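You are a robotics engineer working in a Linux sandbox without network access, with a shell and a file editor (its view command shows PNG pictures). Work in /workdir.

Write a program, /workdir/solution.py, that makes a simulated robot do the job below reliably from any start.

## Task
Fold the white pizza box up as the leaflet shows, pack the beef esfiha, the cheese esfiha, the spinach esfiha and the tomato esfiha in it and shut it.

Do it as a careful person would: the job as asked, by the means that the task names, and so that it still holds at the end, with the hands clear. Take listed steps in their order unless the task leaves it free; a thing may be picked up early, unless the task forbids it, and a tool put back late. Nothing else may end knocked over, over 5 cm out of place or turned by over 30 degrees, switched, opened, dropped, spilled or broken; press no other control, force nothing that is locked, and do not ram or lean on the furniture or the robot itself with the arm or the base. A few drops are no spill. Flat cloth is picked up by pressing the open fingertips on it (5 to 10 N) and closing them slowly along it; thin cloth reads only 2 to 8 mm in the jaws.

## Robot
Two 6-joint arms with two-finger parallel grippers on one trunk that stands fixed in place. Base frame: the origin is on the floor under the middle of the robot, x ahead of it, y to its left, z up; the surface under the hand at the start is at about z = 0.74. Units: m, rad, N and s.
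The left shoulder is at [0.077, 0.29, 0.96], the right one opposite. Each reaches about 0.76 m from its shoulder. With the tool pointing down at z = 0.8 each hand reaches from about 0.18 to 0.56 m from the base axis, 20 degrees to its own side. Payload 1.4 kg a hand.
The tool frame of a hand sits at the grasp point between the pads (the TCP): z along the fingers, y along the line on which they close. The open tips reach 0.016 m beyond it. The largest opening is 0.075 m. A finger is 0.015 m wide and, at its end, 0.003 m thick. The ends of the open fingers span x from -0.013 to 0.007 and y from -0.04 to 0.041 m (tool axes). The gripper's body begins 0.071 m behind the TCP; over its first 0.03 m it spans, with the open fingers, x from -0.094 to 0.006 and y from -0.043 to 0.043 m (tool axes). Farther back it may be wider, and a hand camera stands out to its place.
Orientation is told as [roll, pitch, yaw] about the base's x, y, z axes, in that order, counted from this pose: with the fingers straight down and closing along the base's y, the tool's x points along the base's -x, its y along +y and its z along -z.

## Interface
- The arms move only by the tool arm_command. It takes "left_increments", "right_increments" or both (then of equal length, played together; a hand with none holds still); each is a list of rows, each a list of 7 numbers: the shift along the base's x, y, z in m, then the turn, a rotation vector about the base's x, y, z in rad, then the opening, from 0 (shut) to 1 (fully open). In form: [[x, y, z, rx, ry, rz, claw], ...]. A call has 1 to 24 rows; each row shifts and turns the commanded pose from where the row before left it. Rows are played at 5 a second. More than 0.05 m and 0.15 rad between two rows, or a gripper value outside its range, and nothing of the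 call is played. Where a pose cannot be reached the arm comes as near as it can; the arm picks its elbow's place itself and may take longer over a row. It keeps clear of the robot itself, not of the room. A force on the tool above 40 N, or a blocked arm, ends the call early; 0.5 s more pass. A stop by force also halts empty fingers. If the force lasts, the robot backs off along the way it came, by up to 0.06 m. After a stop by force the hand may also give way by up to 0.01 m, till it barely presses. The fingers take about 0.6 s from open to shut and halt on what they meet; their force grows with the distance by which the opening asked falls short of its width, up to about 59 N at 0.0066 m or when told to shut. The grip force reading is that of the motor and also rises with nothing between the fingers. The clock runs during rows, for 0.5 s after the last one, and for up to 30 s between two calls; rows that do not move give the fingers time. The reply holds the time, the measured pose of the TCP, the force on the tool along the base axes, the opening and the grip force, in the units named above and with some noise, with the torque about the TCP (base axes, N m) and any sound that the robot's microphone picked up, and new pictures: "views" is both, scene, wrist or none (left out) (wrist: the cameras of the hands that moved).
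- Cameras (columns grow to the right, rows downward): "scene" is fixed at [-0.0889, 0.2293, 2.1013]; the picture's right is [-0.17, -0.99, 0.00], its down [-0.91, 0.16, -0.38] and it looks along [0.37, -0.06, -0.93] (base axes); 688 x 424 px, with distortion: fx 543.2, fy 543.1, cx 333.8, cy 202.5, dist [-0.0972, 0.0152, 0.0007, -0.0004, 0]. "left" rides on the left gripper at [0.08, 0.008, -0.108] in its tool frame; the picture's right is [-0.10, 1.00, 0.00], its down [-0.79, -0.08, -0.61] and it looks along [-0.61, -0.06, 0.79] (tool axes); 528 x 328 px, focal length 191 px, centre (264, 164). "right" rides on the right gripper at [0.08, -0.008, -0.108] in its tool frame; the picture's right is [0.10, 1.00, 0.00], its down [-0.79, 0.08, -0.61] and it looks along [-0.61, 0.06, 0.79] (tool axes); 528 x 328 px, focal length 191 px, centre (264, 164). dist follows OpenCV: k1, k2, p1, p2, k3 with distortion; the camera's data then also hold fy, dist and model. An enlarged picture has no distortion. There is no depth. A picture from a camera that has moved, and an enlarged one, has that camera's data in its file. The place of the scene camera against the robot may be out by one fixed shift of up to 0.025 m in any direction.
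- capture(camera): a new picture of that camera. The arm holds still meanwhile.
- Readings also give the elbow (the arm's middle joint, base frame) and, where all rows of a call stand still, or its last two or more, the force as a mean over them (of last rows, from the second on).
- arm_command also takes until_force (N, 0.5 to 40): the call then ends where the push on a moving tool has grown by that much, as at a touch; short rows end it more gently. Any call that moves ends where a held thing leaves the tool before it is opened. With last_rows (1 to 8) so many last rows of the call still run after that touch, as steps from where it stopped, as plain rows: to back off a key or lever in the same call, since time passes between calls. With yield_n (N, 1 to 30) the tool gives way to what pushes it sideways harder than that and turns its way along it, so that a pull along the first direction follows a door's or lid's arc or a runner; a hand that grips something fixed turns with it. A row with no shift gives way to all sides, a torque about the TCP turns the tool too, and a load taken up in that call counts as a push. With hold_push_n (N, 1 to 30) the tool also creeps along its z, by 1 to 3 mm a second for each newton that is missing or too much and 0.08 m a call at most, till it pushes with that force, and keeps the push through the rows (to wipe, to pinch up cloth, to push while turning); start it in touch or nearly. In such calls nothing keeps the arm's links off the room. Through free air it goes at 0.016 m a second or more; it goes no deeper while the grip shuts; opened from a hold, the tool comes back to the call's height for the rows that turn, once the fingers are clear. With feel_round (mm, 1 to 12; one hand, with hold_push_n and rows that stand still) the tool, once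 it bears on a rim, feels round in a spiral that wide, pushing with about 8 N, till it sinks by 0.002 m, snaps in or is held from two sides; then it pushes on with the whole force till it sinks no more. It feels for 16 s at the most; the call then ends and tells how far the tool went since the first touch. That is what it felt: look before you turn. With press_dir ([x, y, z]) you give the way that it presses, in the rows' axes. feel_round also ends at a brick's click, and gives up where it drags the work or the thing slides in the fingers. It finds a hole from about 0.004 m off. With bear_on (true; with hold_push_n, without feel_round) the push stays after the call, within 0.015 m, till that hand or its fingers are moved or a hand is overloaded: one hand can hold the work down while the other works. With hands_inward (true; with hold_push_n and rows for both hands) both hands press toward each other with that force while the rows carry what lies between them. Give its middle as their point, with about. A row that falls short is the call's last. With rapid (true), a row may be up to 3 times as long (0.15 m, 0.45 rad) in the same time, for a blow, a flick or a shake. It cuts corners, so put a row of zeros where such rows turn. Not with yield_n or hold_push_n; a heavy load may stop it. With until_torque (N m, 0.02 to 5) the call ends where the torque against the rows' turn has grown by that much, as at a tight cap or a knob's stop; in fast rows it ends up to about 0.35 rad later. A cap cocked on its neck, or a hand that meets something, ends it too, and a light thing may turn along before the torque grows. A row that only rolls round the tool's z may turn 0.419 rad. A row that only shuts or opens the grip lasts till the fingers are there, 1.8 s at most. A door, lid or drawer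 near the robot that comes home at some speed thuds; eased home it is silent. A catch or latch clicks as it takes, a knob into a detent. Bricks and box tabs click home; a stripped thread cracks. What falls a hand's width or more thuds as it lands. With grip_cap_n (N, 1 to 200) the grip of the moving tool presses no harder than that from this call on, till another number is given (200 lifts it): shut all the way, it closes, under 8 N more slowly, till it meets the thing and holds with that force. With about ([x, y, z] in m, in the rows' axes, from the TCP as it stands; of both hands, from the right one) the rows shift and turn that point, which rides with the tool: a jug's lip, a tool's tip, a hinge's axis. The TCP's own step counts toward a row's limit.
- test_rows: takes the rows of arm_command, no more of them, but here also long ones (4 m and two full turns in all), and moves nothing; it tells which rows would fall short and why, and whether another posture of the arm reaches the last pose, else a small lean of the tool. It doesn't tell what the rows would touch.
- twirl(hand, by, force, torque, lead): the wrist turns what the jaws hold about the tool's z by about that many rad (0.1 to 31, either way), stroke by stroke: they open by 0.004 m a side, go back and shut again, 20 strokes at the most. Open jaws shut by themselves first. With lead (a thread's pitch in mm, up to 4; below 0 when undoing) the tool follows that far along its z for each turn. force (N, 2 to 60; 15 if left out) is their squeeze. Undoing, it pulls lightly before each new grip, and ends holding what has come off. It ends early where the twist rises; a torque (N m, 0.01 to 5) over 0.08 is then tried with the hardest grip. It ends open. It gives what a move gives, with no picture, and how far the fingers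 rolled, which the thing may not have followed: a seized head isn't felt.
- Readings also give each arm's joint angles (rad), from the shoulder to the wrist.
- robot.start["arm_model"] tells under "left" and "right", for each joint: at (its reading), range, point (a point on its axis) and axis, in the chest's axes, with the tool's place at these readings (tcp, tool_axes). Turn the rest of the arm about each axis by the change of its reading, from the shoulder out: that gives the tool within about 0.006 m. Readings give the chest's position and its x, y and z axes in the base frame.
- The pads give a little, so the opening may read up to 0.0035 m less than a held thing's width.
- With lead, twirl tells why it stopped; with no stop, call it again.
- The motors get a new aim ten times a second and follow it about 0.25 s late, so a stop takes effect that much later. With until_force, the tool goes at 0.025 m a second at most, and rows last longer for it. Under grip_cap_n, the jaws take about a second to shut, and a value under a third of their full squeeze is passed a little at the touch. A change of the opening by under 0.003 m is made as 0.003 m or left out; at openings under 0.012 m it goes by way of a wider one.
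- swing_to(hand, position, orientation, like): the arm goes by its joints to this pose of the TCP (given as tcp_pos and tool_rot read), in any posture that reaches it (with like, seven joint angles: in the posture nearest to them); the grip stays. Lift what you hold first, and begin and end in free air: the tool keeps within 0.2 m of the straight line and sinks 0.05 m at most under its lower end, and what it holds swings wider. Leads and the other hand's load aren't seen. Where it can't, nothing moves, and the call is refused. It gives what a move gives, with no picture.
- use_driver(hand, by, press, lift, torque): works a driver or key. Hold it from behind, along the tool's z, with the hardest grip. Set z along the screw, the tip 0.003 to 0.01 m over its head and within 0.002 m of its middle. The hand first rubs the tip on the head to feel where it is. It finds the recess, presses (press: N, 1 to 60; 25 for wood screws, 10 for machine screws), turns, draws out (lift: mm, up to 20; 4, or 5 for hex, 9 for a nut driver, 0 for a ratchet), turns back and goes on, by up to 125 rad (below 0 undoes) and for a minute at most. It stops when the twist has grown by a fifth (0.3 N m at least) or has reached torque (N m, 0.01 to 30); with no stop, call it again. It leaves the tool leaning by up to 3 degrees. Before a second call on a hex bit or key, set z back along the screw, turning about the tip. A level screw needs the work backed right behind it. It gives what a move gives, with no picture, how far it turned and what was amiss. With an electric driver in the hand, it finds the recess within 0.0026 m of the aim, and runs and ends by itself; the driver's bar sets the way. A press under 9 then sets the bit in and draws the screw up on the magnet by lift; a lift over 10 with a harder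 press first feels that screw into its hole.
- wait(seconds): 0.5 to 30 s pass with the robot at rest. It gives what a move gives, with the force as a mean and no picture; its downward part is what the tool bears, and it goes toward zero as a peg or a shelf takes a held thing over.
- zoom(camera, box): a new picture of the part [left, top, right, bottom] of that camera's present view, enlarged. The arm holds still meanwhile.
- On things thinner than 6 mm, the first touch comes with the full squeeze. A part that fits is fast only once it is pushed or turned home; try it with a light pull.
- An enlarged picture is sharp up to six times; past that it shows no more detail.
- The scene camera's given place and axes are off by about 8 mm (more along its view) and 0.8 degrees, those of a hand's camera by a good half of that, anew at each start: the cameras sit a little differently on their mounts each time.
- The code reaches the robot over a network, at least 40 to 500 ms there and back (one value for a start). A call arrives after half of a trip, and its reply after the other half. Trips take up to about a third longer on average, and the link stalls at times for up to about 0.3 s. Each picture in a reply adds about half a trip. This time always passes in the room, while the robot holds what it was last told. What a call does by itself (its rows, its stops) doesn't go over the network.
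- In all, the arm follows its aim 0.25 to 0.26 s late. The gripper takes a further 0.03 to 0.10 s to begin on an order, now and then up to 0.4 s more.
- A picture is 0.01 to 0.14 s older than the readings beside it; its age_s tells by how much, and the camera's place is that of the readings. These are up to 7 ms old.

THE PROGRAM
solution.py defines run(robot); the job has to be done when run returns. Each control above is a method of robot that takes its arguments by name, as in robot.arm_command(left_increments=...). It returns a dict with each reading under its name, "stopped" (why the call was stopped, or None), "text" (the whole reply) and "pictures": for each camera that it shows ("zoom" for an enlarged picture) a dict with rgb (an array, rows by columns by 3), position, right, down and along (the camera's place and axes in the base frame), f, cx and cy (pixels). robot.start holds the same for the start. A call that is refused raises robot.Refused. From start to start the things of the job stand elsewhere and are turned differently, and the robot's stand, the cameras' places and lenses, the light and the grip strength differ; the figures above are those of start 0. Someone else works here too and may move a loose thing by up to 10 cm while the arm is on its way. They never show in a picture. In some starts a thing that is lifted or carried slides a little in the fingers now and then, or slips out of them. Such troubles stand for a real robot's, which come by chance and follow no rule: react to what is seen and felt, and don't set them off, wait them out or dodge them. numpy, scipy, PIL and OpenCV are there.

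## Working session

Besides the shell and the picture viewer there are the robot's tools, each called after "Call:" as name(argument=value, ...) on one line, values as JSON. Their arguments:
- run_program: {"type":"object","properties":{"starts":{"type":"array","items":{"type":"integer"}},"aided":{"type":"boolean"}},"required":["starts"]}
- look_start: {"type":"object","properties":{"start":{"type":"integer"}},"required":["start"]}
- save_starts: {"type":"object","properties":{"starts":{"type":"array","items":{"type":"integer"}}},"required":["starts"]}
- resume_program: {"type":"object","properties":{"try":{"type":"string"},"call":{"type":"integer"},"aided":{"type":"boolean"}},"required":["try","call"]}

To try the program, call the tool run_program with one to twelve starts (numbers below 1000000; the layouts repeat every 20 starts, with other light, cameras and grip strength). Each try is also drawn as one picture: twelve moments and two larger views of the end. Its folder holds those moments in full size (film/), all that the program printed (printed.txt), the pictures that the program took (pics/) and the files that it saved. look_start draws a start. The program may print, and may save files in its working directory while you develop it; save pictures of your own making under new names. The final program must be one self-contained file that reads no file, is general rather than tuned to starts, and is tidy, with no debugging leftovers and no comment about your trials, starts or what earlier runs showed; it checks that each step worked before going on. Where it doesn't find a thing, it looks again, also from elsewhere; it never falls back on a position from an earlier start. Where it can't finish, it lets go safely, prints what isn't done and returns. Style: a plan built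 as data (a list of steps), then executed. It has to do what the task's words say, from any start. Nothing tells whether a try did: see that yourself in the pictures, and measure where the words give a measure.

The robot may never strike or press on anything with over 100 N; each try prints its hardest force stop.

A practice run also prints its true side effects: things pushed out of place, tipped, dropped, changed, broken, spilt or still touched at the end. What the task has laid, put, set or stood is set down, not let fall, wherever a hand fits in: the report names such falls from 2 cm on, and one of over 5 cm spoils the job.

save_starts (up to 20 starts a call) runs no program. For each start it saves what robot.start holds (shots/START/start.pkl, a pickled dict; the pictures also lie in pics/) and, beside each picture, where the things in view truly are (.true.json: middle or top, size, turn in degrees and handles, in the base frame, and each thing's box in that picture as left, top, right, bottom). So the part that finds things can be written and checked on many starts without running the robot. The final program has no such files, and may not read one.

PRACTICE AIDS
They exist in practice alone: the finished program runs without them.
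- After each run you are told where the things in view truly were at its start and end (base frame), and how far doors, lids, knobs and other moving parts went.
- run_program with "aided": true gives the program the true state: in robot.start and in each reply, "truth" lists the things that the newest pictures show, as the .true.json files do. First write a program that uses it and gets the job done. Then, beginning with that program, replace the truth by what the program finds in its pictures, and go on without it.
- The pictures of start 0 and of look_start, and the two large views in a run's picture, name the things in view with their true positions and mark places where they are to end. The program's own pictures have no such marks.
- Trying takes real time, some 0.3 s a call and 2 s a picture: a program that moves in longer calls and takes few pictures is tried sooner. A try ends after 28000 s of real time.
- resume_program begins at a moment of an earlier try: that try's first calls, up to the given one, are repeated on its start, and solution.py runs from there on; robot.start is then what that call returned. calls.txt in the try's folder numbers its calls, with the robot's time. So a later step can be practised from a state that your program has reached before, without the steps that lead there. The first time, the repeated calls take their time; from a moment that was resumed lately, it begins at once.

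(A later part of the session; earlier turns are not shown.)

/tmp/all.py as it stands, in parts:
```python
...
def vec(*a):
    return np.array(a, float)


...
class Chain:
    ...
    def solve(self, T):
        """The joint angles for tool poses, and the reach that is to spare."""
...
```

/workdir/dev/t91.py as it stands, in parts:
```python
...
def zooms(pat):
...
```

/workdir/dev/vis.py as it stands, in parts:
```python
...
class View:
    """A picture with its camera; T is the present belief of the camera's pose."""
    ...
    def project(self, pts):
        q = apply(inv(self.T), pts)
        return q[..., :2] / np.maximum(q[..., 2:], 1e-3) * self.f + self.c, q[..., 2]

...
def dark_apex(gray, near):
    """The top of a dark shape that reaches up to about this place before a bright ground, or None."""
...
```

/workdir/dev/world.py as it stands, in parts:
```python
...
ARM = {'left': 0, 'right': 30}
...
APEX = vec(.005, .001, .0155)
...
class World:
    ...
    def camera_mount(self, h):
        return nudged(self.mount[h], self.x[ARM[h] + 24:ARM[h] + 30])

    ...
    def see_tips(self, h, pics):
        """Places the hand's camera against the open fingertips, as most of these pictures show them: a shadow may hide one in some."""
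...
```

Call:
run_program(starts=[72,100,101,102,103,104,105,106], aided=true)

```text
start 72: the program ran to its end; ended at 90 s after 58 calls; force stops 0; side effects: none; picture: runs/088_start72/film.png
truly, at the start (base frame, m): white pizza box middle [0.468, 0.239, 0.741], turned 16.0 degrees; beef esfiha middle [0.407, -0.183, 0.752], turned -84.0 degrees; white pizza box inside top [0.467, 0.24, 0.743], turned 16.0 degrees; cheese esfiha middle [0.468, -0.12, 0.752], turned -14.0 degrees; spinach esfiha middle [0.542, -0.169, 0.752], turned 56.0 degrees; tomato esfiha middle [0.604, -0.106, 0.752], turned 126.0 degrees; white pizza box left side middle [0.356, 0.207, 0.741], turned to 0.0 degrees (shut 90.0, open 0.0); white pizza box left front ear middle [0.39, 0.09, 0.741], turned to -0.0 degrees (shut 90.0, open 0.0); white pizza box front wall middle [0.501, 0.122, 0.741], turned to -0.0 degrees (shut 90.0, open 0.0); white pizza box wall top middle [0.508, 0.096, 0.741], turned to -0.0 degrees (shut 90.0, open 0.0); white pizza box left back ear middle [0.324, 0.323, 0.741], turned to 0.0 degrees (shut 90.0, open 0.0); white pizza box inner wall middle [0.515, 0.07, 0.741], turned to 0.0 degrees (shut 90.0, open 0.0); white pizza box back wall middle [0.435, 0.355, 0.741], turned to -0.0 degrees (shut 90.0, open 0.0); white pizza box right side middle [0.579, 0.27, 0.741], turned to 0.0 degrees (shut 90.0, open 0.0); white pizza box right front ear middle [0.612, 0.152, 0.741], turned to -0.0 degrees (shut 90.0, open 0.0); white pizza box left lid wing middle [0.301, 0.441, 0.741], turned to 0.0 degrees (shut 90.0, open 0.0)
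truly, at the end (base frame, m): white pizza box middle [0.468, 0.239, 0.741], turned 16.0 degrees; beef esfiha middle [0.407, -0.183, 0.752], turned -84.0 degrees; white pizza box inside top [0.467, 0.24, 0.743], turned 16.0 degrees; cheese esfiha middle [0.468, -0.12, 0.752], turned -14.0 degrees; spinach esfiha middle [0.542, -0.169, 0.752], turned 56.0 degrees; tomato esfiha middle [0.604, -0.106, 0.752], turned 126.0 degrees; white pizza box front wall middle [0.501, 0.122, 0.741], turned to -0.0 degrees (shut 90.0, open 0.0); white pizza box wall top middle [0.508, 0.096, 0.741], turned to -0.0 degrees (shut 90.0, open 0.0); white pizza box inner wall middle [0.515, 0.07, 0.741], turned to 0.0 degrees (shut 90.0, open 0.0); white pizza box left front ear middle [0.39, 0.09, 0.741], turned to -0.0 degrees (shut 90.0, open 0.0); white pizza box left side middle [0.356, 0.207, 0.741], turned to 0.0 degrees (shut 90.0, open 0.0); white pizza box right front ear middle [0.612, 0.152, 0.741], turned to -0.0 degrees (shut 90.0, open 0.0); white pizza box right side middle [0.579, 0.27, 0.741], turned to 0.0 degrees (shut 90.0, open 0.0); white pizza box left lid wing middle [0.301, 0.441, 0.741], turned to 0.0 degrees (shut 90.0, open 0.0); white pizza box back wall middle [0.435, 0.355, 0.741], turned to -0.0 degrees (shut 90.0, open 0.0); white pizza box left back ear middle [0.324, 0.323, 0.741], turned to 0.0 degrees (shut 90.0, open 0.0)
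truly, parts that move: white pizza box left side turns from 90 (shut) to 0 (open) degrees: 0 at the start, 0 to 0 on the way, 0 at the end; white pizza box left front ear turns from 90 (shut) to 0 (open) degrees: -0 at the start, -0 to -0 on the way, -0 at the end; white pizza box front wall turns from 90 (shut) to 0 (open) degrees: -0 at the start, -0 to -0 on the way, -0 at the end; white pizza box wall top turns from 90 (shut) to 0 (open) degrees: -0 at the start, -0 to -0 on the way, -0 at the end; white pizza box left back ear turns from 90 (shut) to 0 (open) degrees: 0 at the start, 0 to 0 on the way, 0 at the end; white pizza box inner wall turns from 90 (shut) to 0 (open) degrees: 0 at the start, 0 to 0 on the way, 0 at the end; white pizza box back wall turns from 90 (shut) to 0 (open) degrees: -0 at the start, -0 to -0 on the way, -0 at the end; white pizza box right side turns from 90 (shut) to 0 (open) degrees: 0 at the start, 0 to 0 on the way, 0 at the end
TIME 107 cpu 17 sim 88 {'arm_command': 50, 'wait': 15, 'capture': 10, 'zoom': 13}

start 100: the program ran to its end; ended at 97 s after 58 calls; force stops 0; side effects: none; picture: runs/088_start100/film.png
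truly, at the start (base frame, m): white pizza box middle [0.376, 0.246, 0.741], turned 3.0 degrees; beef esfiha middle [0.319, -0.226, 0.752], turned -78.0 degrees; white pizza box inside top [0.376, 0.248, 0.743], turned 3.0 degrees; cheese esfiha middle [0.374, -0.156, 0.752], turned -8.0 degrees; spinach esfiha middle [0.452, -0.197, 0.752], turned 62.0 degrees; tomato esfiha middle [0.506, -0.127, 0.752], turned 132.0 degrees; white pizza box left front ear middle [0.266, 0.119, 0.741], turned to -0.0 degrees (shut 90.0, open 0.0); white pizza box wall top middle [0.382, 0.098, 0.741], turned to -0.0 degrees (shut 90.0, open 0.0); white pizza box front wall middle [0.381, 0.126, 0.741], turned to -0.0 degrees (shut 90.0, open 0.0); white pizza box inner wall middle [0.384, 0.071, 0.741], turned to 0.0 degrees (shut 90.0, open 0.0); white pizza box left side middle [0.26, 0.241, 0.741], turned to 0.0 degrees (shut 90.0, open 0.0); esfiha tray middle [0.413, -0.177, 0.744], turned -78.0 degrees; white pizza box right front ear middle [0.497, 0.129, 0.741], turned to -0.0 degrees (shut 90.0, open 0.0); white pizza box left back ear middle [0.255, 0.361, 0.741], turned to 0.0 degrees (shut 90.0, open 0.0); white pizza box right side middle [0.491, 0.251, 0.741], turned to 0.0 degrees (shut 90.0, open 0.0); white pizza box back wall middle [0.37, 0.367, 0.741], turned to -0.0 degrees (shut 90.0, open 0.0)
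truly, at the end (base frame, m): white pizza box middle [0.376, 0.246, 0.741], turned 3.0 degrees; beef esfiha middle [0.319, -0.226, 0.752], turned -78.0 degrees; white pizza box inside top [0.376, 0.248, 0.743], turned 3.0 degrees; cheese esfiha middle [0.374, -0.156, 0.752], turned -8.0 degrees; spinach esfiha middle [0.452, -0.197, 0.752], turned 62.0 degrees; white pizza box front wall middle [0.381, 0.126, 0.741], turned to -0.0 degrees (shut 90.0, open 0.0); white pizza box wall top middle [0.382, 0.098, 0.741], turned to -0.0 degrees (shut 90.0, open 0.0); white pizza box inner wall middle [0.384, 0.071, 0.741], turned to 0.0 degrees (shut 90.0, open 0.0); white pizza box left front ear middle [0.266, 0.119, 0.741], turned to -0.0 degrees (shut 90.0, open 0.0); white pizza box right front ear middle [0.497, 0.129, 0.741], turned to -0.0 degrees (shut 90.0, open 0.0); white pizza box left side middle [0.26, 0.241, 0.741], turned to 0.0 degrees (shut 90.0, open 0.0); white pizza box right side middle [0.491, 0.251, 0.741], turned to 0.0 degrees (shut 90.0, open 0.0); white pizza box left lid wing middle [0.259, 0.481, 0.741], turned to 0.0 degrees (shut 90.0, open 0.0); white pizza box left back ear middle [0.255, 0.361, 0.741], turned to 0.0 degrees (shut 90.0, open 0.0); white pizza box lid middle [0.365, 0.482, 0.741], turned to 0.0 degrees (shut 90.0, open 0.0); white pizza box back wall middle [0.37, 0.367, 0.741], turned to -0.0 degrees (shut 90.0, open 0.0)
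truly, parts that move: white pizza box left front ear turns from 90 (shut) to 0 (open) degrees: -0 at the start, -0 to -0 on the way, -0 at the end; white pizza box wall top turns from 90 (shut) to 0 (open) degrees: -0 at the start, -0 to -0 on the way, -0 at the end; white pizza box front wall turns from 90 (shut) to 0 (open) degrees: -0 at the start, -0 to -0 on the way, -0 at the end; white pizza box inner wall turns from 90 (shut) to 0 (open) degrees: 0 at the start, 0 to 0 on the way, 0 at the end; white pizza box left side turns from 90 (shut) to 0 (open) degrees: 0 at the start, 0 to 0 on the way, 0 at the end; white pizza box right front ear turns from 90 (shut) to 0 (open) degrees: -0 at the start, -0 to -0 on the way, -0 at the end; white pizza box left back ear turns from 90 (shut) to 0 (open) degrees: 0 at the start, 0 to 0 on the way, 0 at the end; white pizza box right side turns from 90 (shut) to 0 (open) degrees: 0 at the start, 0 to 0 on the way, 0 at the end
TIME 110 cpu 15 sim 96 {'arm_command': 57, 'wait': 15, 'capture': 9, 'zoom': 12}

start 101: the program ran to its end; ended at 100 s after 59 calls; force stops 0; side effects: none; picture: runs/088_start101/film.png
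truly, at the start (base frame, m): white pizza box middle [0.283, 0.128, 0.741], turned 0.0 degrees; beef esfiha middle [0.278, -0.182, 0.752], turned -150.0 degrees; white pizza box inside top [0.283, 0.129, 0.743], turned 0.0 degrees; cheese esfiha middle [0.36, -0.213, 0.752], turned -80.0 degrees; spinach esfiha middle [0.345, -0.3, 0.752], turned -10.0 degrees; tomato esfiha middle [0.427, -0.331, 0.752], turned 60.0 degrees; white pizza box front wall middle [0.283, 0.007, 0.741], turned to -0.0 degrees (shut 90.0, open 0.0); white pizza box wall top middle [0.282, -0.021, 0.741], turned to -0.0 degrees (shut 90.0, open 0.0); white pizza box inner wall middle [0.282, -0.048, 0.741], turned to 0.0 degrees (shut 90.0, open 0.0); white pizza box left front ear middle [0.167, 0.006, 0.741], turned to -0.0 degrees (shut 90.0, open 0.0); white pizza box right front ear middle [0.398, 0.005, 0.741], turned to -0.0 degrees (shut 90.0, open 0.0); esfiha tray middle [0.353, -0.256, 0.744], turned -150.0 degrees; white pizza box left side middle [0.167, 0.128, 0.741], turned to 0.0 degrees (shut 90.0, open 0.0); white pizza box right side middle [0.399, 0.127, 0.741], turned to 0.0 degrees (shut 90.0, open 0.0); white pizza box back wall middle [0.284, 0.248, 0.741], turned to -0.0 degrees (shut 90.0, open 0.0); white pizza box left back ear middle [0.168, 0.248, 0.741], turned to 0.0 degrees (shut 90.0, open 0.0)
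truly, at the end (base frame, m): white pizza box middle [0.283, 0.128, 0.741], turned 0.0 degrees; white pizza box inside top [0.283, 0.129, 0.743], turned 0.0 degrees; cheese esfiha middle [0.36, -0.213, 0.752], turned -80.0 degrees; spinach esfiha middle [0.345, -0.3, 0.752], turned -10.0 degrees; tomato esfiha middle [0.427, -0.331, 0.752], turned 60.0 degrees; white pizza box front wall middle [0.283, 0.007, 0.741], turned to -0.0 degrees (shut 90.0, open 0.0); white pizza box wall top middle [0.282, -0.021, 0.741], turned to -0.0 degrees (shut 90.0, open 0.0); white pizza box inner wall middle [0.282, -0.048, 0.741], turned to 0.0 degrees (shut 90.0, open 0.0); white pizza box left front ear middle [0.167, 0.006, 0.741], turned to -0.0 degrees (shut 90.0, open 0.0); white pizza box right front ear middle [0.398, 0.005, 0.741], turned to -0.0 degrees (shut 90.0, open 0.0); white pizza box left side middle [0.167, 0.128, 0.741], turned to 0.0 degrees (shut 90.0, open 0.0); white pizza box right side middle [0.399, 0.127, 0.741], turned to 0.0 degrees (shut 90.0, open 0.0); white pizza box lid flap middle [0.284, 0.475, 0.741], turned to 0.0 degrees (shut 90.0, open 0.0); white pizza box back wall middle [0.284, 0.248, 0.741], turned to -0.0 degrees (shut 90.0, open 0.0); white pizza box lid middle [0.284, 0.364, 0.741], turned to 0.0 degrees (shut 90.0, open 0.0); white pizza box left back ear middle [0.168, 0.248, 0.741], turned to 0.0 degrees (shut 90.0, open 0.0)
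truly, parts that move: white pizza box front wall turns from 90 (shut) to 0 (open) degrees: -0 at the start, -0 to -0 on the way, -0 at the end; white pizza box wall top turns from 90 (shut) to 0 (open) degrees: -0 at the start, -0 to -0 on the way, -0 at the end; white pizza box inner wall turns from 90 (shut) to 0 (open) degrees: 0 at the start, 0 to 0 on the way, 0 at the end; white pizza box left front ear turns from 90 (shut) to 0 (open) degrees: -0 at the start, -0 to -0 on the way, -0 at the end; white pizza box right front ear turns from 90 (shut) to 0 (open) degrees: -0 at the start, -0 to -0 on the way, -0 at the end; white pizza box left side turns from 90 (shut) to 0 (open) degrees: 0 at the start, 0 to 0 on the way, 0 at the end; white pizza box right side turns from 90 (shut) to 0 (open) degrees: 0 at the start, 0 to 0 on the way, 0 at the end; white pizza box back wall turns from 90 (shut) to 0 (open) degrees: -0 at the start, -0 to -0 on the way, -0 at the end
TIME 107 cpu 15 sim 98 {'arm_command': 53, 'wait': 15, 'capture': 9, 'zoom': 12}

start 102: the program ran to its end; ended at 103 s after 58 calls; force stops 0; side effects: none; picture: runs/088_start102/film.png
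truly, at the start (base frame, m): white pizza box middle [0.276, 0.16, 0.741], turned 9.0 degrees; beef esfiha middle [0.431, -0.145, 0.752], turned 109.0 degrees; white pizza box inside top [0.276, 0.161, 0.743], turned 9.0 degrees; cheese esfiha middle [0.385, -0.22, 0.752], turned 179.0 degrees; spinach esfiha middle [0.302, -0.19, 0.752], turned -111.0 degrees; tomato esfiha middle [0.256, -0.265, 0.752], turned -41.0 degrees; esfiha tray middle [0.344, -0.205, 0.744], turned 109.0 degrees; white pizza box front wall middle [0.296, 0.041, 0.741], turned to -0.0 degrees (shut 90.0, open 0.0); white pizza box wall top middle [0.3, 0.014, 0.741], turned to -0.0 degrees (shut 90.0, open 0.0); white pizza box inner wall middle [0.305, -0.013, 0.741], turned to 0.0 degrees (shut 90.0, open 0.0); white pizza box left front ear middle [0.182, 0.02, 0.741], turned to -0.0 degrees (shut 90.0, open 0.0); white pizza box right front ear middle [0.41, 0.058, 0.741], turned to -0.0 degrees (shut 90.0, open 0.0); white pizza box left side middle [0.162, 0.141, 0.741], turned to 0.0 degrees (shut 90.0, open 0.0); white pizza box right side middle [0.39, 0.179, 0.741], turned to 0.0 degrees (shut 90.0, open 0.0); white pizza box back wall middle [0.256, 0.279, 0.741], turned to -0.0 degrees (shut 90.0, open 0.0); pizza box leaflet middle [0.646, -0.038, 0.873], turned -92.0 degrees
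truly, at the end (base frame, m): white pizza box middle [0.276, 0.16, 0.741], turned 9.0 degrees; beef esfiha middle [0.431, -0.145, 0.752], turned 109.0 degrees; white pizza box inside top [0.276, 0.161, 0.743], turned 9.0 degrees; cheese esfiha middle [0.385, -0.22, 0.752], turned 179.0 degrees; spinach esfiha middle [0.302, -0.19, 0.752], turned -111.0 degrees; tomato esfiha middle [0.256, -0.265, 0.752], turned -41.0 degrees; white pizza box front wall middle [0.296, 0.041, 0.741], turned to -0.0 degrees (shut 90.0, open 0.0); white pizza box wall top middle [0.3, 0.014, 0.741], turned to -0.0 degrees (shut 90.0, open 0.0); white pizza box inner wall middle [0.305, -0.013, 0.741], turned to 0.0 degrees (shut 90.0, open 0.0); white pizza box left front ear middle [0.182, 0.02, 0.741], turned to -0.0 degrees (shut 90.0, open 0.0); white pizza box right front ear middle [0.41, 0.058, 0.741], turned to -0.0 degrees (shut 90.0, open 0.0); white pizza box left side middle [0.162, 0.141, 0.741], turned to 0.0 degrees (shut 90.0, open 0.0); white pizza box right side middle [0.39, 0.179, 0.741], turned to 0.0 degrees (shut 90.0, open 0.0); white pizza box back wall middle [0.256, 0.279, 0.741], turned to -0.0 degrees (shut 90.0, open 0.0); white pizza box lid flap middle [0.219, 0.502, 0.741], turned to 0.0 degrees (shut 90.0, open 0.0); white pizza box lid middle [0.238, 0.393, 0.741], turned to 0.0 degrees (shut 90.0, open 0.0)
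truly, parts that move: white pizza box front wall turns from 90 (shut) to 0 (open) degrees: -0 at the start, -0 to -0 on the way, -0 at the end; white pizza box wall top turns from 90 (shut) to 0 (open) degrees: -0 at the start, -0 to -0 on the way, -0 at the end; white pizza box inner wall turns from 90 (shut) to 0 (open) degrees: 0 at the start, 0 to 0 on the way, 0 at the end; white pizza box left front ear turns from 90 (shut) to 0 (open) degrees: -0 at the start, -0 to -0 on the way, -0 at the end; white pizza box right front ear turns from 90 (shut) to 0 (open) degrees: -0 at the start, -0 to -0 on the way, -0 at the end; white pizza box left side turns from 90 (shut) to 0 (open) degrees: 0 at the start, 0 to 0 on the way, 0 at the end; white pizza box right side turns from 90 (shut) to 0 (open) degrees: 0 at the start, 0 to 0 on the way, 0 at the end; white pizza box back wall turns from 90 (shut) to 0 (open) degrees: -0 at the start, -0 to -0 on the way, -0 at the end
TIME 115 cpu 16 sim 101 {'arm_command': 58, 'wait': 17, 'capture': 10, 'zoom': 13}

start 103: the program ran to its end; ended at 84 s after 58 calls; force stops 0; side effects: none; picture: runs/088_start103/film.png
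truly, at the start (base frame, m): white pizza box middle [0.475, 0.131, 0.741], turned -1.0 degrees; beef esfiha middle [0.599, -0.154, 0.752], turned 107.0 degrees; white pizza box inside top [0.475, 0.133, 0.743], turned -1.0 degrees; cheese esfiha middle [0.55, -0.227, 0.752], turned 177.0 degrees; spinach esfiha middle [0.469, -0.193, 0.752], turned -113.0 degrees; tomato esfiha middle [0.42, -0.266, 0.752], turned -43.0 degrees; white pizza box left side middle [0.359, 0.133, 0.741], turned to 0.0 degrees (shut 90.0, open 0.0); white pizza box left front ear middle [0.357, 0.011, 0.741], turned to -0.0 degrees (shut 90.0, open 0.0); white pizza box front wall middle [0.472, 0.01, 0.741], turned to -0.0 degrees (shut 90.0, open 0.0); white pizza box left back ear middle [0.362, 0.254, 0.741], turned to 0.0 degrees (shut 90.0, open 0.0); esfiha tray middle [0.51, -0.21, 0.744], turned 107.0 degrees; white pizza box wall top middle [0.472, -0.017, 0.741], turned to -0.0 degrees (shut 90.0, open 0.0); white pizza box inner wall middle [0.471, -0.044, 0.741], turned to 0.0 degrees (shut 90.0, open 0.0); white pizza box back wall middle [0.478, 0.252, 0.741], turned to -0.0 degrees (shut 90.0, open 0.0); white pizza box right side middle [0.591, 0.128, 0.741], turned to 0.0 degrees (shut 90.0, open 0.0); white pizza box right front ear middle [0.588, 0.006, 0.741], turned to -0.0 degrees (shut 90.0, open 0.0)
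truly, at the end (base frame, m): white pizza box middle [0.475, 0.131, 0.741], turned -1.0 degrees; beef esfiha middle [0.599, -0.154, 0.752], turned 107.0 degrees; white pizza box inside top [0.475, 0.133, 0.743], turned -1.0 degrees; cheese esfiha middle [0.55, -0.227, 0.752], turned 177.0 degrees; white pizza box front wall middle [0.472, 0.01, 0.741], turned to -0.0 degrees (shut 90.0, open 0.0); white pizza box wall top middle [0.472, -0.017, 0.741], turned to -0.0 degrees (shut 90.0, open 0.0); white pizza box inner wall middle [0.471, -0.044, 0.741], turned to 0.0 degrees (shut 90.0, open 0.0); white pizza box left front ear middle [0.357, 0.011, 0.741], turned to -0.0 degrees (shut 90.0, open 0.0); white pizza box right front ear middle [0.588, 0.006, 0.741], turned to -0.0 degrees (shut 90.0, open 0.0); white pizza box left side middle [0.359, 0.133, 0.741], turned to 0.0 degrees (shut 90.0, open 0.0); white pizza box right side middle [0.591, 0.128, 0.741], turned to 0.0 degrees (shut 90.0, open 0.0); white pizza box back wall middle [0.478, 0.252, 0.741], turned to -0.0 degrees (shut 90.0, open 0.0); esfiha tray middle [0.51, -0.21, 0.744], turned 107.0 degrees; white pizza box left back ear middle [0.362, 0.254, 0.741], turned to 0.0 degrees (shut 90.0, open 0.0); white pizza box left lid wing middle [0.374, 0.373, 0.741], turned to 0.0 degrees (shut 90.0, open 0.0); white pizza box right back ear middle [0.593, 0.248, 0.741], turned to 0.0 degrees (shut 90.0, open 0.0)
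truly, parts that move: white pizza box left side turns from 90 (shut) to 0 (open) degrees: 0 at the start, 0 to 0 on the way, 0 at the end; white pizza box left front ear turns from 90 (shut) to 0 (open) degrees: -0 at the start, -0 to -0 on the way, -0 at the end; white pizza box front wall turns from 90 (shut) to 0 (open) degrees: -0 at the start, -0 to -0 on the way, -0 at the end; white pizza box left back ear turns from 90 (shut) to 0 (open) degrees: 0 at the start, 0 to 0 on the way, 0 at the end; white pizza box wall top turns from 90 (shut) to 0 (open) degrees: -0 at the start, -0 to -0 on the way, -0 at the end; white pizza box inner wall turns from 90 (shut) to 0 (open) degrees: 0 at the start, 0 to 0 on the way, 0 at the end; white pizza box back wall turns from 90 (shut) to 0 (open) degrees: -0 at the start, -0 to -0 on the way, -0 at the end; white pizza box right side turns from 90 (shut) to 0 (open) degrees: 0 at the start, 0 to 0 on the way, 0 at the end
TIME 94 cpu 15 sim 82 {'arm_command': 44, 'wait': 15, 'capture': 9, 'zoom': 11}

start 104: the program ran to its end; ended at 114 s after 59 calls; force stops 0; side effects: none; picture: runs/088_start104/film.png
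truly, at the start (base frame, m): white pizza box middle [0.304, 0.214, 0.741], turned -24.0 degrees; beef esfiha middle [0.242, -0.148, 0.752], turned -86.0 degrees; white pizza box inside top [0.305, 0.216, 0.743], turned -24.0 degrees; cheese esfiha middle [0.305, -0.087, 0.752], turned -16.0 degrees; spinach esfiha middle [0.377, -0.138, 0.752], turned 54.0 degrees; tomato esfiha middle [0.441, -0.077, 0.752], turned 124.0 degrees; esfiha tray middle [0.341, -0.113, 0.744], turned -86.0 degrees; white pizza box right side middle [0.41, 0.167, 0.741], turned to 0.0 degrees (shut 90.0, open 0.0); white pizza box front wall middle [0.255, 0.104, 0.741], turned to -0.0 degrees (shut 90.0, open 0.0); white pizza box right front ear middle [0.359, 0.055, 0.741], turned to -0.0 degrees (shut 90.0, open 0.0); white pizza box right back ear middle [0.458, 0.277, 0.741], turned to 0.0 degrees (shut 90.0, open 0.0); white pizza box back wall middle [0.353, 0.325, 0.741], turned to -0.0 degrees (shut 90.0, open 0.0); white pizza box wall top middle [0.244, 0.079, 0.741], turned to -0.0 degrees (shut 90.0, open 0.0); white pizza box inner wall middle [0.233, 0.054, 0.741], turned to 0.0 degrees (shut 90.0, open 0.0); white pizza box left side middle [0.198, 0.261, 0.741], turned to 0.0 degrees (shut 90.0, open 0.0); white pizza box left back ear middle [0.248, 0.371, 0.741], turned to 0.0 degrees (shut 90.0, open 0.0)
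truly, at the end (base frame, m): white pizza box middle [0.304, 0.214, 0.741], turned -24.0 degrees; beef esfiha middle [0.242, -0.148, 0.752], turned -86.0 degrees; white pizza box inside top [0.305, 0.216, 0.743], turned -24.0 degrees; cheese esfiha middle [0.305, -0.087, 0.752], turned -16.0 degrees; spinach esfiha middle [0.377, -0.138, 0.752], turned 54.0 degrees; tomato esfiha middle [0.441, -0.077, 0.752], turned 124.0 degrees; white pizza box front wall middle [0.255, 0.104, 0.741], turned to -0.0 degrees (shut 90.0, open 0.0); white pizza box wall top middle [0.244, 0.079, 0.741], turned to -0.0 degrees (shut 90.0, open 0.0); white pizza box inner wall middle [0.233, 0.054, 0.741], turned to 0.0 degrees (shut 90.0, open 0.0); white pizza box right front ear middle [0.359, 0.055, 0.741], turned to -0.0 degrees (shut 90.0, open 0.0); white pizza box left front ear middle [0.149, 0.15, 0.741], turned to -0.0 degrees (shut 90.0, open 0.0); white pizza box right side middle [0.41, 0.167, 0.741], turned to 0.0 degrees (shut 90.0, open 0.0); white pizza box left side middle [0.198, 0.261, 0.741], turned to 0.0 degrees (shut 90.0, open 0.0); white pizza box left lid wing middle [0.305, 0.476, 0.741], turned to 0.0 degrees (shut 90.0, open 0.0); white pizza box left back ear middle [0.248, 0.371, 0.741], turned to 0.0 degrees (shut 90.0, open 0.0); esfiha tray middle [0.341, -0.113, 0.744], turned -86.0 degrees
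truly, parts that move: white pizza box right side turns from 90 (shut) to 0 (open) degrees: 0 at the start, 0 to 0 on the way, 0 at the end; white pizza box front wall turns from 90 (shut) to 0 (open) degrees: -0 at the start, -0 to -0 on the way, -0 at the end; white pizza box right front ear turns from 90 (shut) to 0 (open) degrees: -0 at the start, -0 to -0 on the way, -0 at the end; white pizza box right back ear turns from 90 (shut) to 0 (open) degrees: 0 at the start, 0 to 0 on the way, 0 at the end; white pizza box back wall turns from 90 (shut) to 0 (open) degrees: -0 at the start, -0 to -0 on the way, -0 at the end; white pizza box wall top turns from 90 (shut) to 0 (open) degrees: -0 at the start, -0 to -0 on the way, -0 at the end; white pizza box inner wall turns from 90 (shut) to 0 (open) degrees: 0 at the start, 0 to 0 on the way, 0 at the end; white pizza box left side turns from 90 (shut) to 0 (open) degrees: 0 at the start, 0 to 0 on the way, 0 at the end
TIME 124 cpu 16 sim 112 {'arm_command': 63, 'wait': 15, 'capture': 12, 'zoom': 15}

start 105: the program ran to its end; ended at 105 s after 62 calls; force stops 0; side effects: none; picture: runs/088_start105/film.png
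truly, at the start (base frame, m): white pizza box middle [0.507, 0.164, 0.741], turned -1.0 degrees; beef esfiha middle [0.556, -0.124, 0.752], turned 78.0 degrees; white pizza box inside top [0.507, 0.166, 0.743], turned -1.0 degrees; cheese esfiha middle [0.478, -0.165, 0.752], turned 148.0 degrees; spinach esfiha middle [0.423, -0.096, 0.752], turned -142.0 degrees; tomato esfiha middle [0.345, -0.137, 0.752], turned -72.0 degrees; white pizza box left side middle [0.391, 0.166, 0.741], turned to 0.0 degrees (shut 90.0, open 0.0); white pizza box left front ear middle [0.389, 0.044, 0.741], turned to -0.0 degrees (shut 90.0, open 0.0); white pizza box left back ear middle [0.394, 0.286, 0.741], turned to 0.0 degrees (shut 90.0, open 0.0); white pizza box front wall middle [0.505, 0.043, 0.741], turned to -0.0 degrees (shut 90.0, open 0.0); white pizza box wall top middle [0.504, 0.016, 0.741], turned to -0.0 degrees (shut 90.0, open 0.0); white pizza box inner wall middle [0.503, -0.011, 0.741], turned to 0.0 degrees (shut 90.0, open 0.0); white pizza box back wall middle [0.509, 0.285, 0.741], turned to -0.0 degrees (shut 90.0, open 0.0); white pizza box left lid wing middle [0.406, 0.405, 0.741], turned to 0.0 degrees (shut 90.0, open 0.0); esfiha tray middle [0.451, -0.131, 0.744], turned 78.0 degrees; white pizza box right side middle [0.623, 0.161, 0.741], turned to 0.0 degrees (shut 90.0, open 0.0)
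truly, at the end (base frame, m): white pizza box middle [0.507, 0.164, 0.741], turned -1.0 degrees; beef esfiha middle [0.556, -0.124, 0.752], turned 78.0 degrees; white pizza box inside top [0.507, 0.166, 0.743], turned -1.0 degrees; cheese esfiha middle [0.478, -0.165, 0.752], turned 148.0 degrees; spinach esfiha middle [0.423, -0.096, 0.752], turned -142.0 degrees; tomato esfiha middle [0.345, -0.137, 0.752], turned -72.0 degrees; white pizza box front wall middle [0.505, 0.043, 0.741], turned to -0.0 degrees (shut 90.0, open 0.0); white pizza box wall top middle [0.504, 0.016, 0.741], turned to -0.0 degrees (shut 90.0, open 0.0); white pizza box inner wall middle [0.503, -0.011, 0.741], turned to 0.0 degrees (shut 90.0, open 0.0); white pizza box left front ear middle [0.389, 0.044, 0.741], turned to -0.0 degrees (shut 90.0, open 0.0); white pizza box left side middle [0.391, 0.166, 0.741], turned to 0.0 degrees (shut 90.0, open 0.0); white pizza box right front ear middle [0.62, 0.039, 0.741], turned to -0.0 degrees (shut 90.0, open 0.0); esfiha tray middle [0.451, -0.131, 0.744], turned 78.0 degrees; white pizza box right side middle [0.623, 0.161, 0.741], turned to 0.0 degrees (shut 90.0, open 0.0); white pizza box back wall middle [0.509, 0.285, 0.741], turned to -0.0 degrees (shut 90.0, open 0.0); white pizza box left lid wing middle [0.406, 0.405, 0.741], turned to 0.0 degrees (shut 90.0, open 0.0)
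truly, parts that move: white pizza box left side turns from 90 (shut) to 0 (open) degrees: 0 at the start, 0 to 0 on the way, 0 at the end; white pizza box left front ear turns from 90 (shut) to 0 (open) degrees: -0 at the start, -0 to -0 on the way, -0 at the end; white pizza box left back ear turns from 90 (shut) to 0 (open) degrees: 0 at the start, 0 to 0 on the way, 0 at the end; white pizza box front wall turns from 90 (shut) to 0 (open) degrees: -0 at the start, -0 to -0 on the way, -0 at the end; white pizza box wall top turns from 90 (shut) to 0 (open) degrees: -0 at the start, -0 to -0 on the way, -0 at the end; white pizza box inner wall turns from 90 (shut) to 0 (open) degrees: 0 at the start, 0 to 0 on the way, 0 at the end; white pizza box back wall turns from 90 (shut) to 0 (open) degrees: -0 at the start, -0 to -0 on the way, -0 at the end; white pizza box left lid wing turns from 90 (shut) to 0 (open) degrees: 0 at the start, 0 to 0 on the way, 0 at the end
TIME 114 cpu 16 sim 104 {'arm_command': 54, 'wait': 18, 'capture': 10, 'zoom': 12}

start 106: the program ran to its end; ended at 92 s after 58 calls; force stops 0; side effects: none; picture: runs/088_start106/film.png
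truly, at the start (base frame, m): white pizza box middle [0.512, 0.13, 0.741], turned 9.0 degrees; beef esfiha middle [0.42, -0.204, 0.752], turned -97.0 degrees; white pizza box inside top [0.512, 0.131, 0.743], turned 9.0 degrees; cheese esfiha middle [0.495, -0.157, 0.752], turned -27.0 degrees; spinach esfiha middle [0.555, -0.221, 0.752], turned 43.0 degrees; tomato esfiha middle [0.63, -0.174, 0.752], turned 113.0 degrees; white pizza box left side middle [0.398, 0.112, 0.741], turned to 0.0 degrees (shut 90.0, open 0.0); white pizza box left front ear middle [0.417, -0.009, 0.741], turned to -0.0 degrees (shut 90.0, open 0.0); white pizza box left back ear middle [0.379, 0.23, 0.741], turned to 0.0 degrees (shut 90.0, open 0.0); esfiha tray middle [0.525, -0.189, 0.744], turned -97.0 degrees; white pizza box front wall middle [0.531, 0.01, 0.741], turned to -0.0 degrees (shut 90.0, open 0.0); white pizza box inner wall middle [0.539, -0.043, 0.741], turned to 0.0 degrees (shut 90.0, open 0.0); white pizza box wall top middle [0.535, -0.017, 0.741], turned to -0.0 degrees (shut 90.0, open 0.0); white pizza box back wall middle [0.493, 0.249, 0.741], turned to -0.0 degrees (shut 90.0, open 0.0); white pizza box left lid wing middle [0.37, 0.35, 0.741], turned to 0.0 degrees (shut 90.0, open 0.0); white pizza box lid middle [0.475, 0.363, 0.741], turned to 0.0 degrees (shut 90.0, open 0.0)
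truly, at the end (base frame, m): white pizza box middle [0.512, 0.13, 0.741], turned 9.0 degrees; white pizza box inside top [0.512, 0.131, 0.743], turned 9.0 degrees; spinach esfiha middle [0.555, -0.221, 0.752], turned 43.0 degrees; tomato esfiha middle [0.63, -0.174, 0.752], turned 113.0 degrees; white pizza box front wall middle [0.531, 0.01, 0.741], turned to -0.0 degrees (shut 90.0, open 0.0); white pizza box wall top middle [0.535, -0.017, 0.741], turned to -0.0 degrees (shut 90.0, open 0.0); white pizza box inner wall middle [0.539, -0.043, 0.741], turned to 0.0 degrees (shut 90.0, open 0.0); white pizza box left front ear middle [0.417, -0.009, 0.741], turned to -0.0 degrees (shut 90.0, open 0.0); white pizza box right front ear middle [0.645, 0.027, 0.741], turned to -0.0 degrees (shut 90.0, open 0.0); white pizza box left side middle [0.398, 0.112, 0.741], turned to 0.0 degrees (shut 90.0, open 0.0); white pizza box right side middle [0.626, 0.148, 0.741], turned to 0.0 degrees (shut 90.0, open 0.0); esfiha tray middle [0.525, -0.189, 0.744], turned -97.0 degrees; white pizza box back wall middle [0.493, 0.249, 0.741], turned to -0.0 degrees (shut 90.0, open 0.0); white pizza box left back ear middle [0.379, 0.23, 0.741], turned to 0.0 degrees (shut 90.0, open 0.0); white pizza box left lid wing middle [0.37, 0.35, 0.741], turned to 0.0 degrees (shut 90.0, open 0.0); white pizza box right back ear middle [0.607, 0.266, 0.741], turned to 0.0 degrees (shut 90.0, open 0.0)
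truly, parts that move: white pizza box left side turns from 90 (shut) to 0 (open) degrees: 0 at the start, 0 to 0 on the way, 0 at the end; white pizza box left front ear turns from 90 (shut) to 0 (open) degrees: -0 at the start, -0 to -0 on the way, -0 at the end; white pizza box left back ear turns from 90 (shut) to 0 (open) degrees: 0 at the start, 0 to 0 on the way, 0 at the end; white pizza box front wall turns from 90 (shut) to 0 (open) degrees: -0 at the start, -0 to -0 on the way, -0 at the end; white pizza box inner wall turns from 90 (shut) to 0 (open) degrees: 0 at the start, 0 to 0 on the way, 0 at the end; white pizza box wall top turns from 90 (shut) to 0 (open) degrees: -0 at the start, -0 to -0 on the way, -0 at the end; white pizza box back wall turns from 90 (shut) to 0 (open) degrees: -0 at the start, -0 to -0 on the way, -0 at the end; white pizza box left lid wing turns from 90 (shut) to 0 (open) degrees: 0 at the start, 0 to 0 on the way, 0 at the end
TIME 100 cpu 15 sim 91 {'arm_command': 46, 'wait': 15, 'capture': 9, 'zoom': 13}
```

```bash
cd /workdir/dev; cat > t92.py <<'EOF'
from t91 import *
import itertools
bad=[]
for (d,h),grp in itertools.groupby(zooms(sys.argv[1]),key=lambda z:(z[0],z[3])):
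    grp=list(grp); W=grp[-1][2]; pics=[g[4] for g in grp]
    v = View(pics[0], W.camera_mount(h)); tips = (APEX + [0, W.opening[h] / 2, 0]) * vec((1, -1, 1), (1, 1, 1)); px=v.project(tips)[0]
    F=np.array([[dark_apex(View(p).gray,q) or (np.nan,np.nan) for q in px] for p in pics]); med=np.nanmedian(F,0)
    dev=np.linalg.norm(F-med,axis=2); x0=W.x.copy(); P=W.P.copy(); W.see_tips(h,pics); dx=W.x-x0; s=slice(ARM[h]+24,ARM[h]+30)
    print(d[-11:],h[0],(med-px).ravel(),dev.ravel(),'chi %.1f'%(dx[s]@np.linalg.solve(P[s,s],dx[s])))
EOF
python3 t92.py "088_*"
```

```text
88_start100 l [-0.6 -0.1  0.8 -0.4] [0.  0.  0.  1.  0.3 0.2 0.1 0.  0.2 0.2] chi 0.6
88_start100 r [-1.4  7.3  6.9  8.9] [1.  0.  0.  0.4 0.  0.1 0.9 0.  1.  0.2] chi 5.4
88_start101 l [-0.7 -0.3  0.2 -0. ] [ 0.1 39.4  0.   0.2  0.2  0.5  0.   0.   0.1  0. ] chi 0.3
88_start101 r [ 1.2  1.2 10.4  3.2] [ 0.1  0.4 31.5  0.   1.   0.   0.   0.3  0.1  0.2] chi 6.8
88_start102 l [-0.6 -0.1  0.7 -0.3] [ 0.2 48.1  0.1  0.4  0.   0.   0.2  0.   0.2  0. ] chi 0.4
88_start102 r [2.4 2.1 6.1 4.5] [0.  0.  0.1 0.4 0.  0.  0.4 0.1 0.  0. ] chi 2.9
88_start103 l [-0.1 -0.1  0.2 -0.1] [0.  0.  0.  0.3 0.3 0.  0.3 0.  0.  0. ] chi 0.0
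88_start103 r [0.7 5.2 3.3 7.3] [54.2  0.1  0.1  0.1  0.   0.   0.   0.1  0.   0.1] chi 2.5
88_start104 l [-0.5 -0.2  0.5 -0.1] [0.  0.  0.2 0.  0.  0.  0.  0.  0.  0. ] chi 0.3
88_start104 r [-6.2 -1.6  2.9  0.4] [ 0.1 46.3  0.   0.   0.1  0.1  0.   0.   0.1  0.1] chi 10.8
88_start105 l [-0.1 -0.2  0.3  0. ] [0.  0.  0.  0.3 0.  0.  0.2 0.3 0.  0. ] chi 0.1
88_start105 r [ 4.  -2.9  5.3 -2.5] [0.  0.1 0.  0.  0.  0.  0.8 0.1] chi 3.9
88_start106 l [-0.4  0.   0.6 -0.4] [ 0.  32.   0.   0.2  0.2  0.   0.2  0.   0.   0. ] chi 0.3
88_start106 r [-0.1  2.   2.7  1.6] [51.1  0.1  0.   0.2  0.2  0.   0.1  0.   0.   0. ] chi 0.4
088_start72 l [-0.7 -0.3  0.5 -0.1] [ 0.3 28.1  0.1  1.  30.   0.   0.3  0.   0.   0. ] chi 0.4
088_start72 r [0.4 3.5 4.2 4.6] [0.  0.  0.3 0.1 0.1 0.  1.  0.2 0.1 0. ] chi 1.2
```

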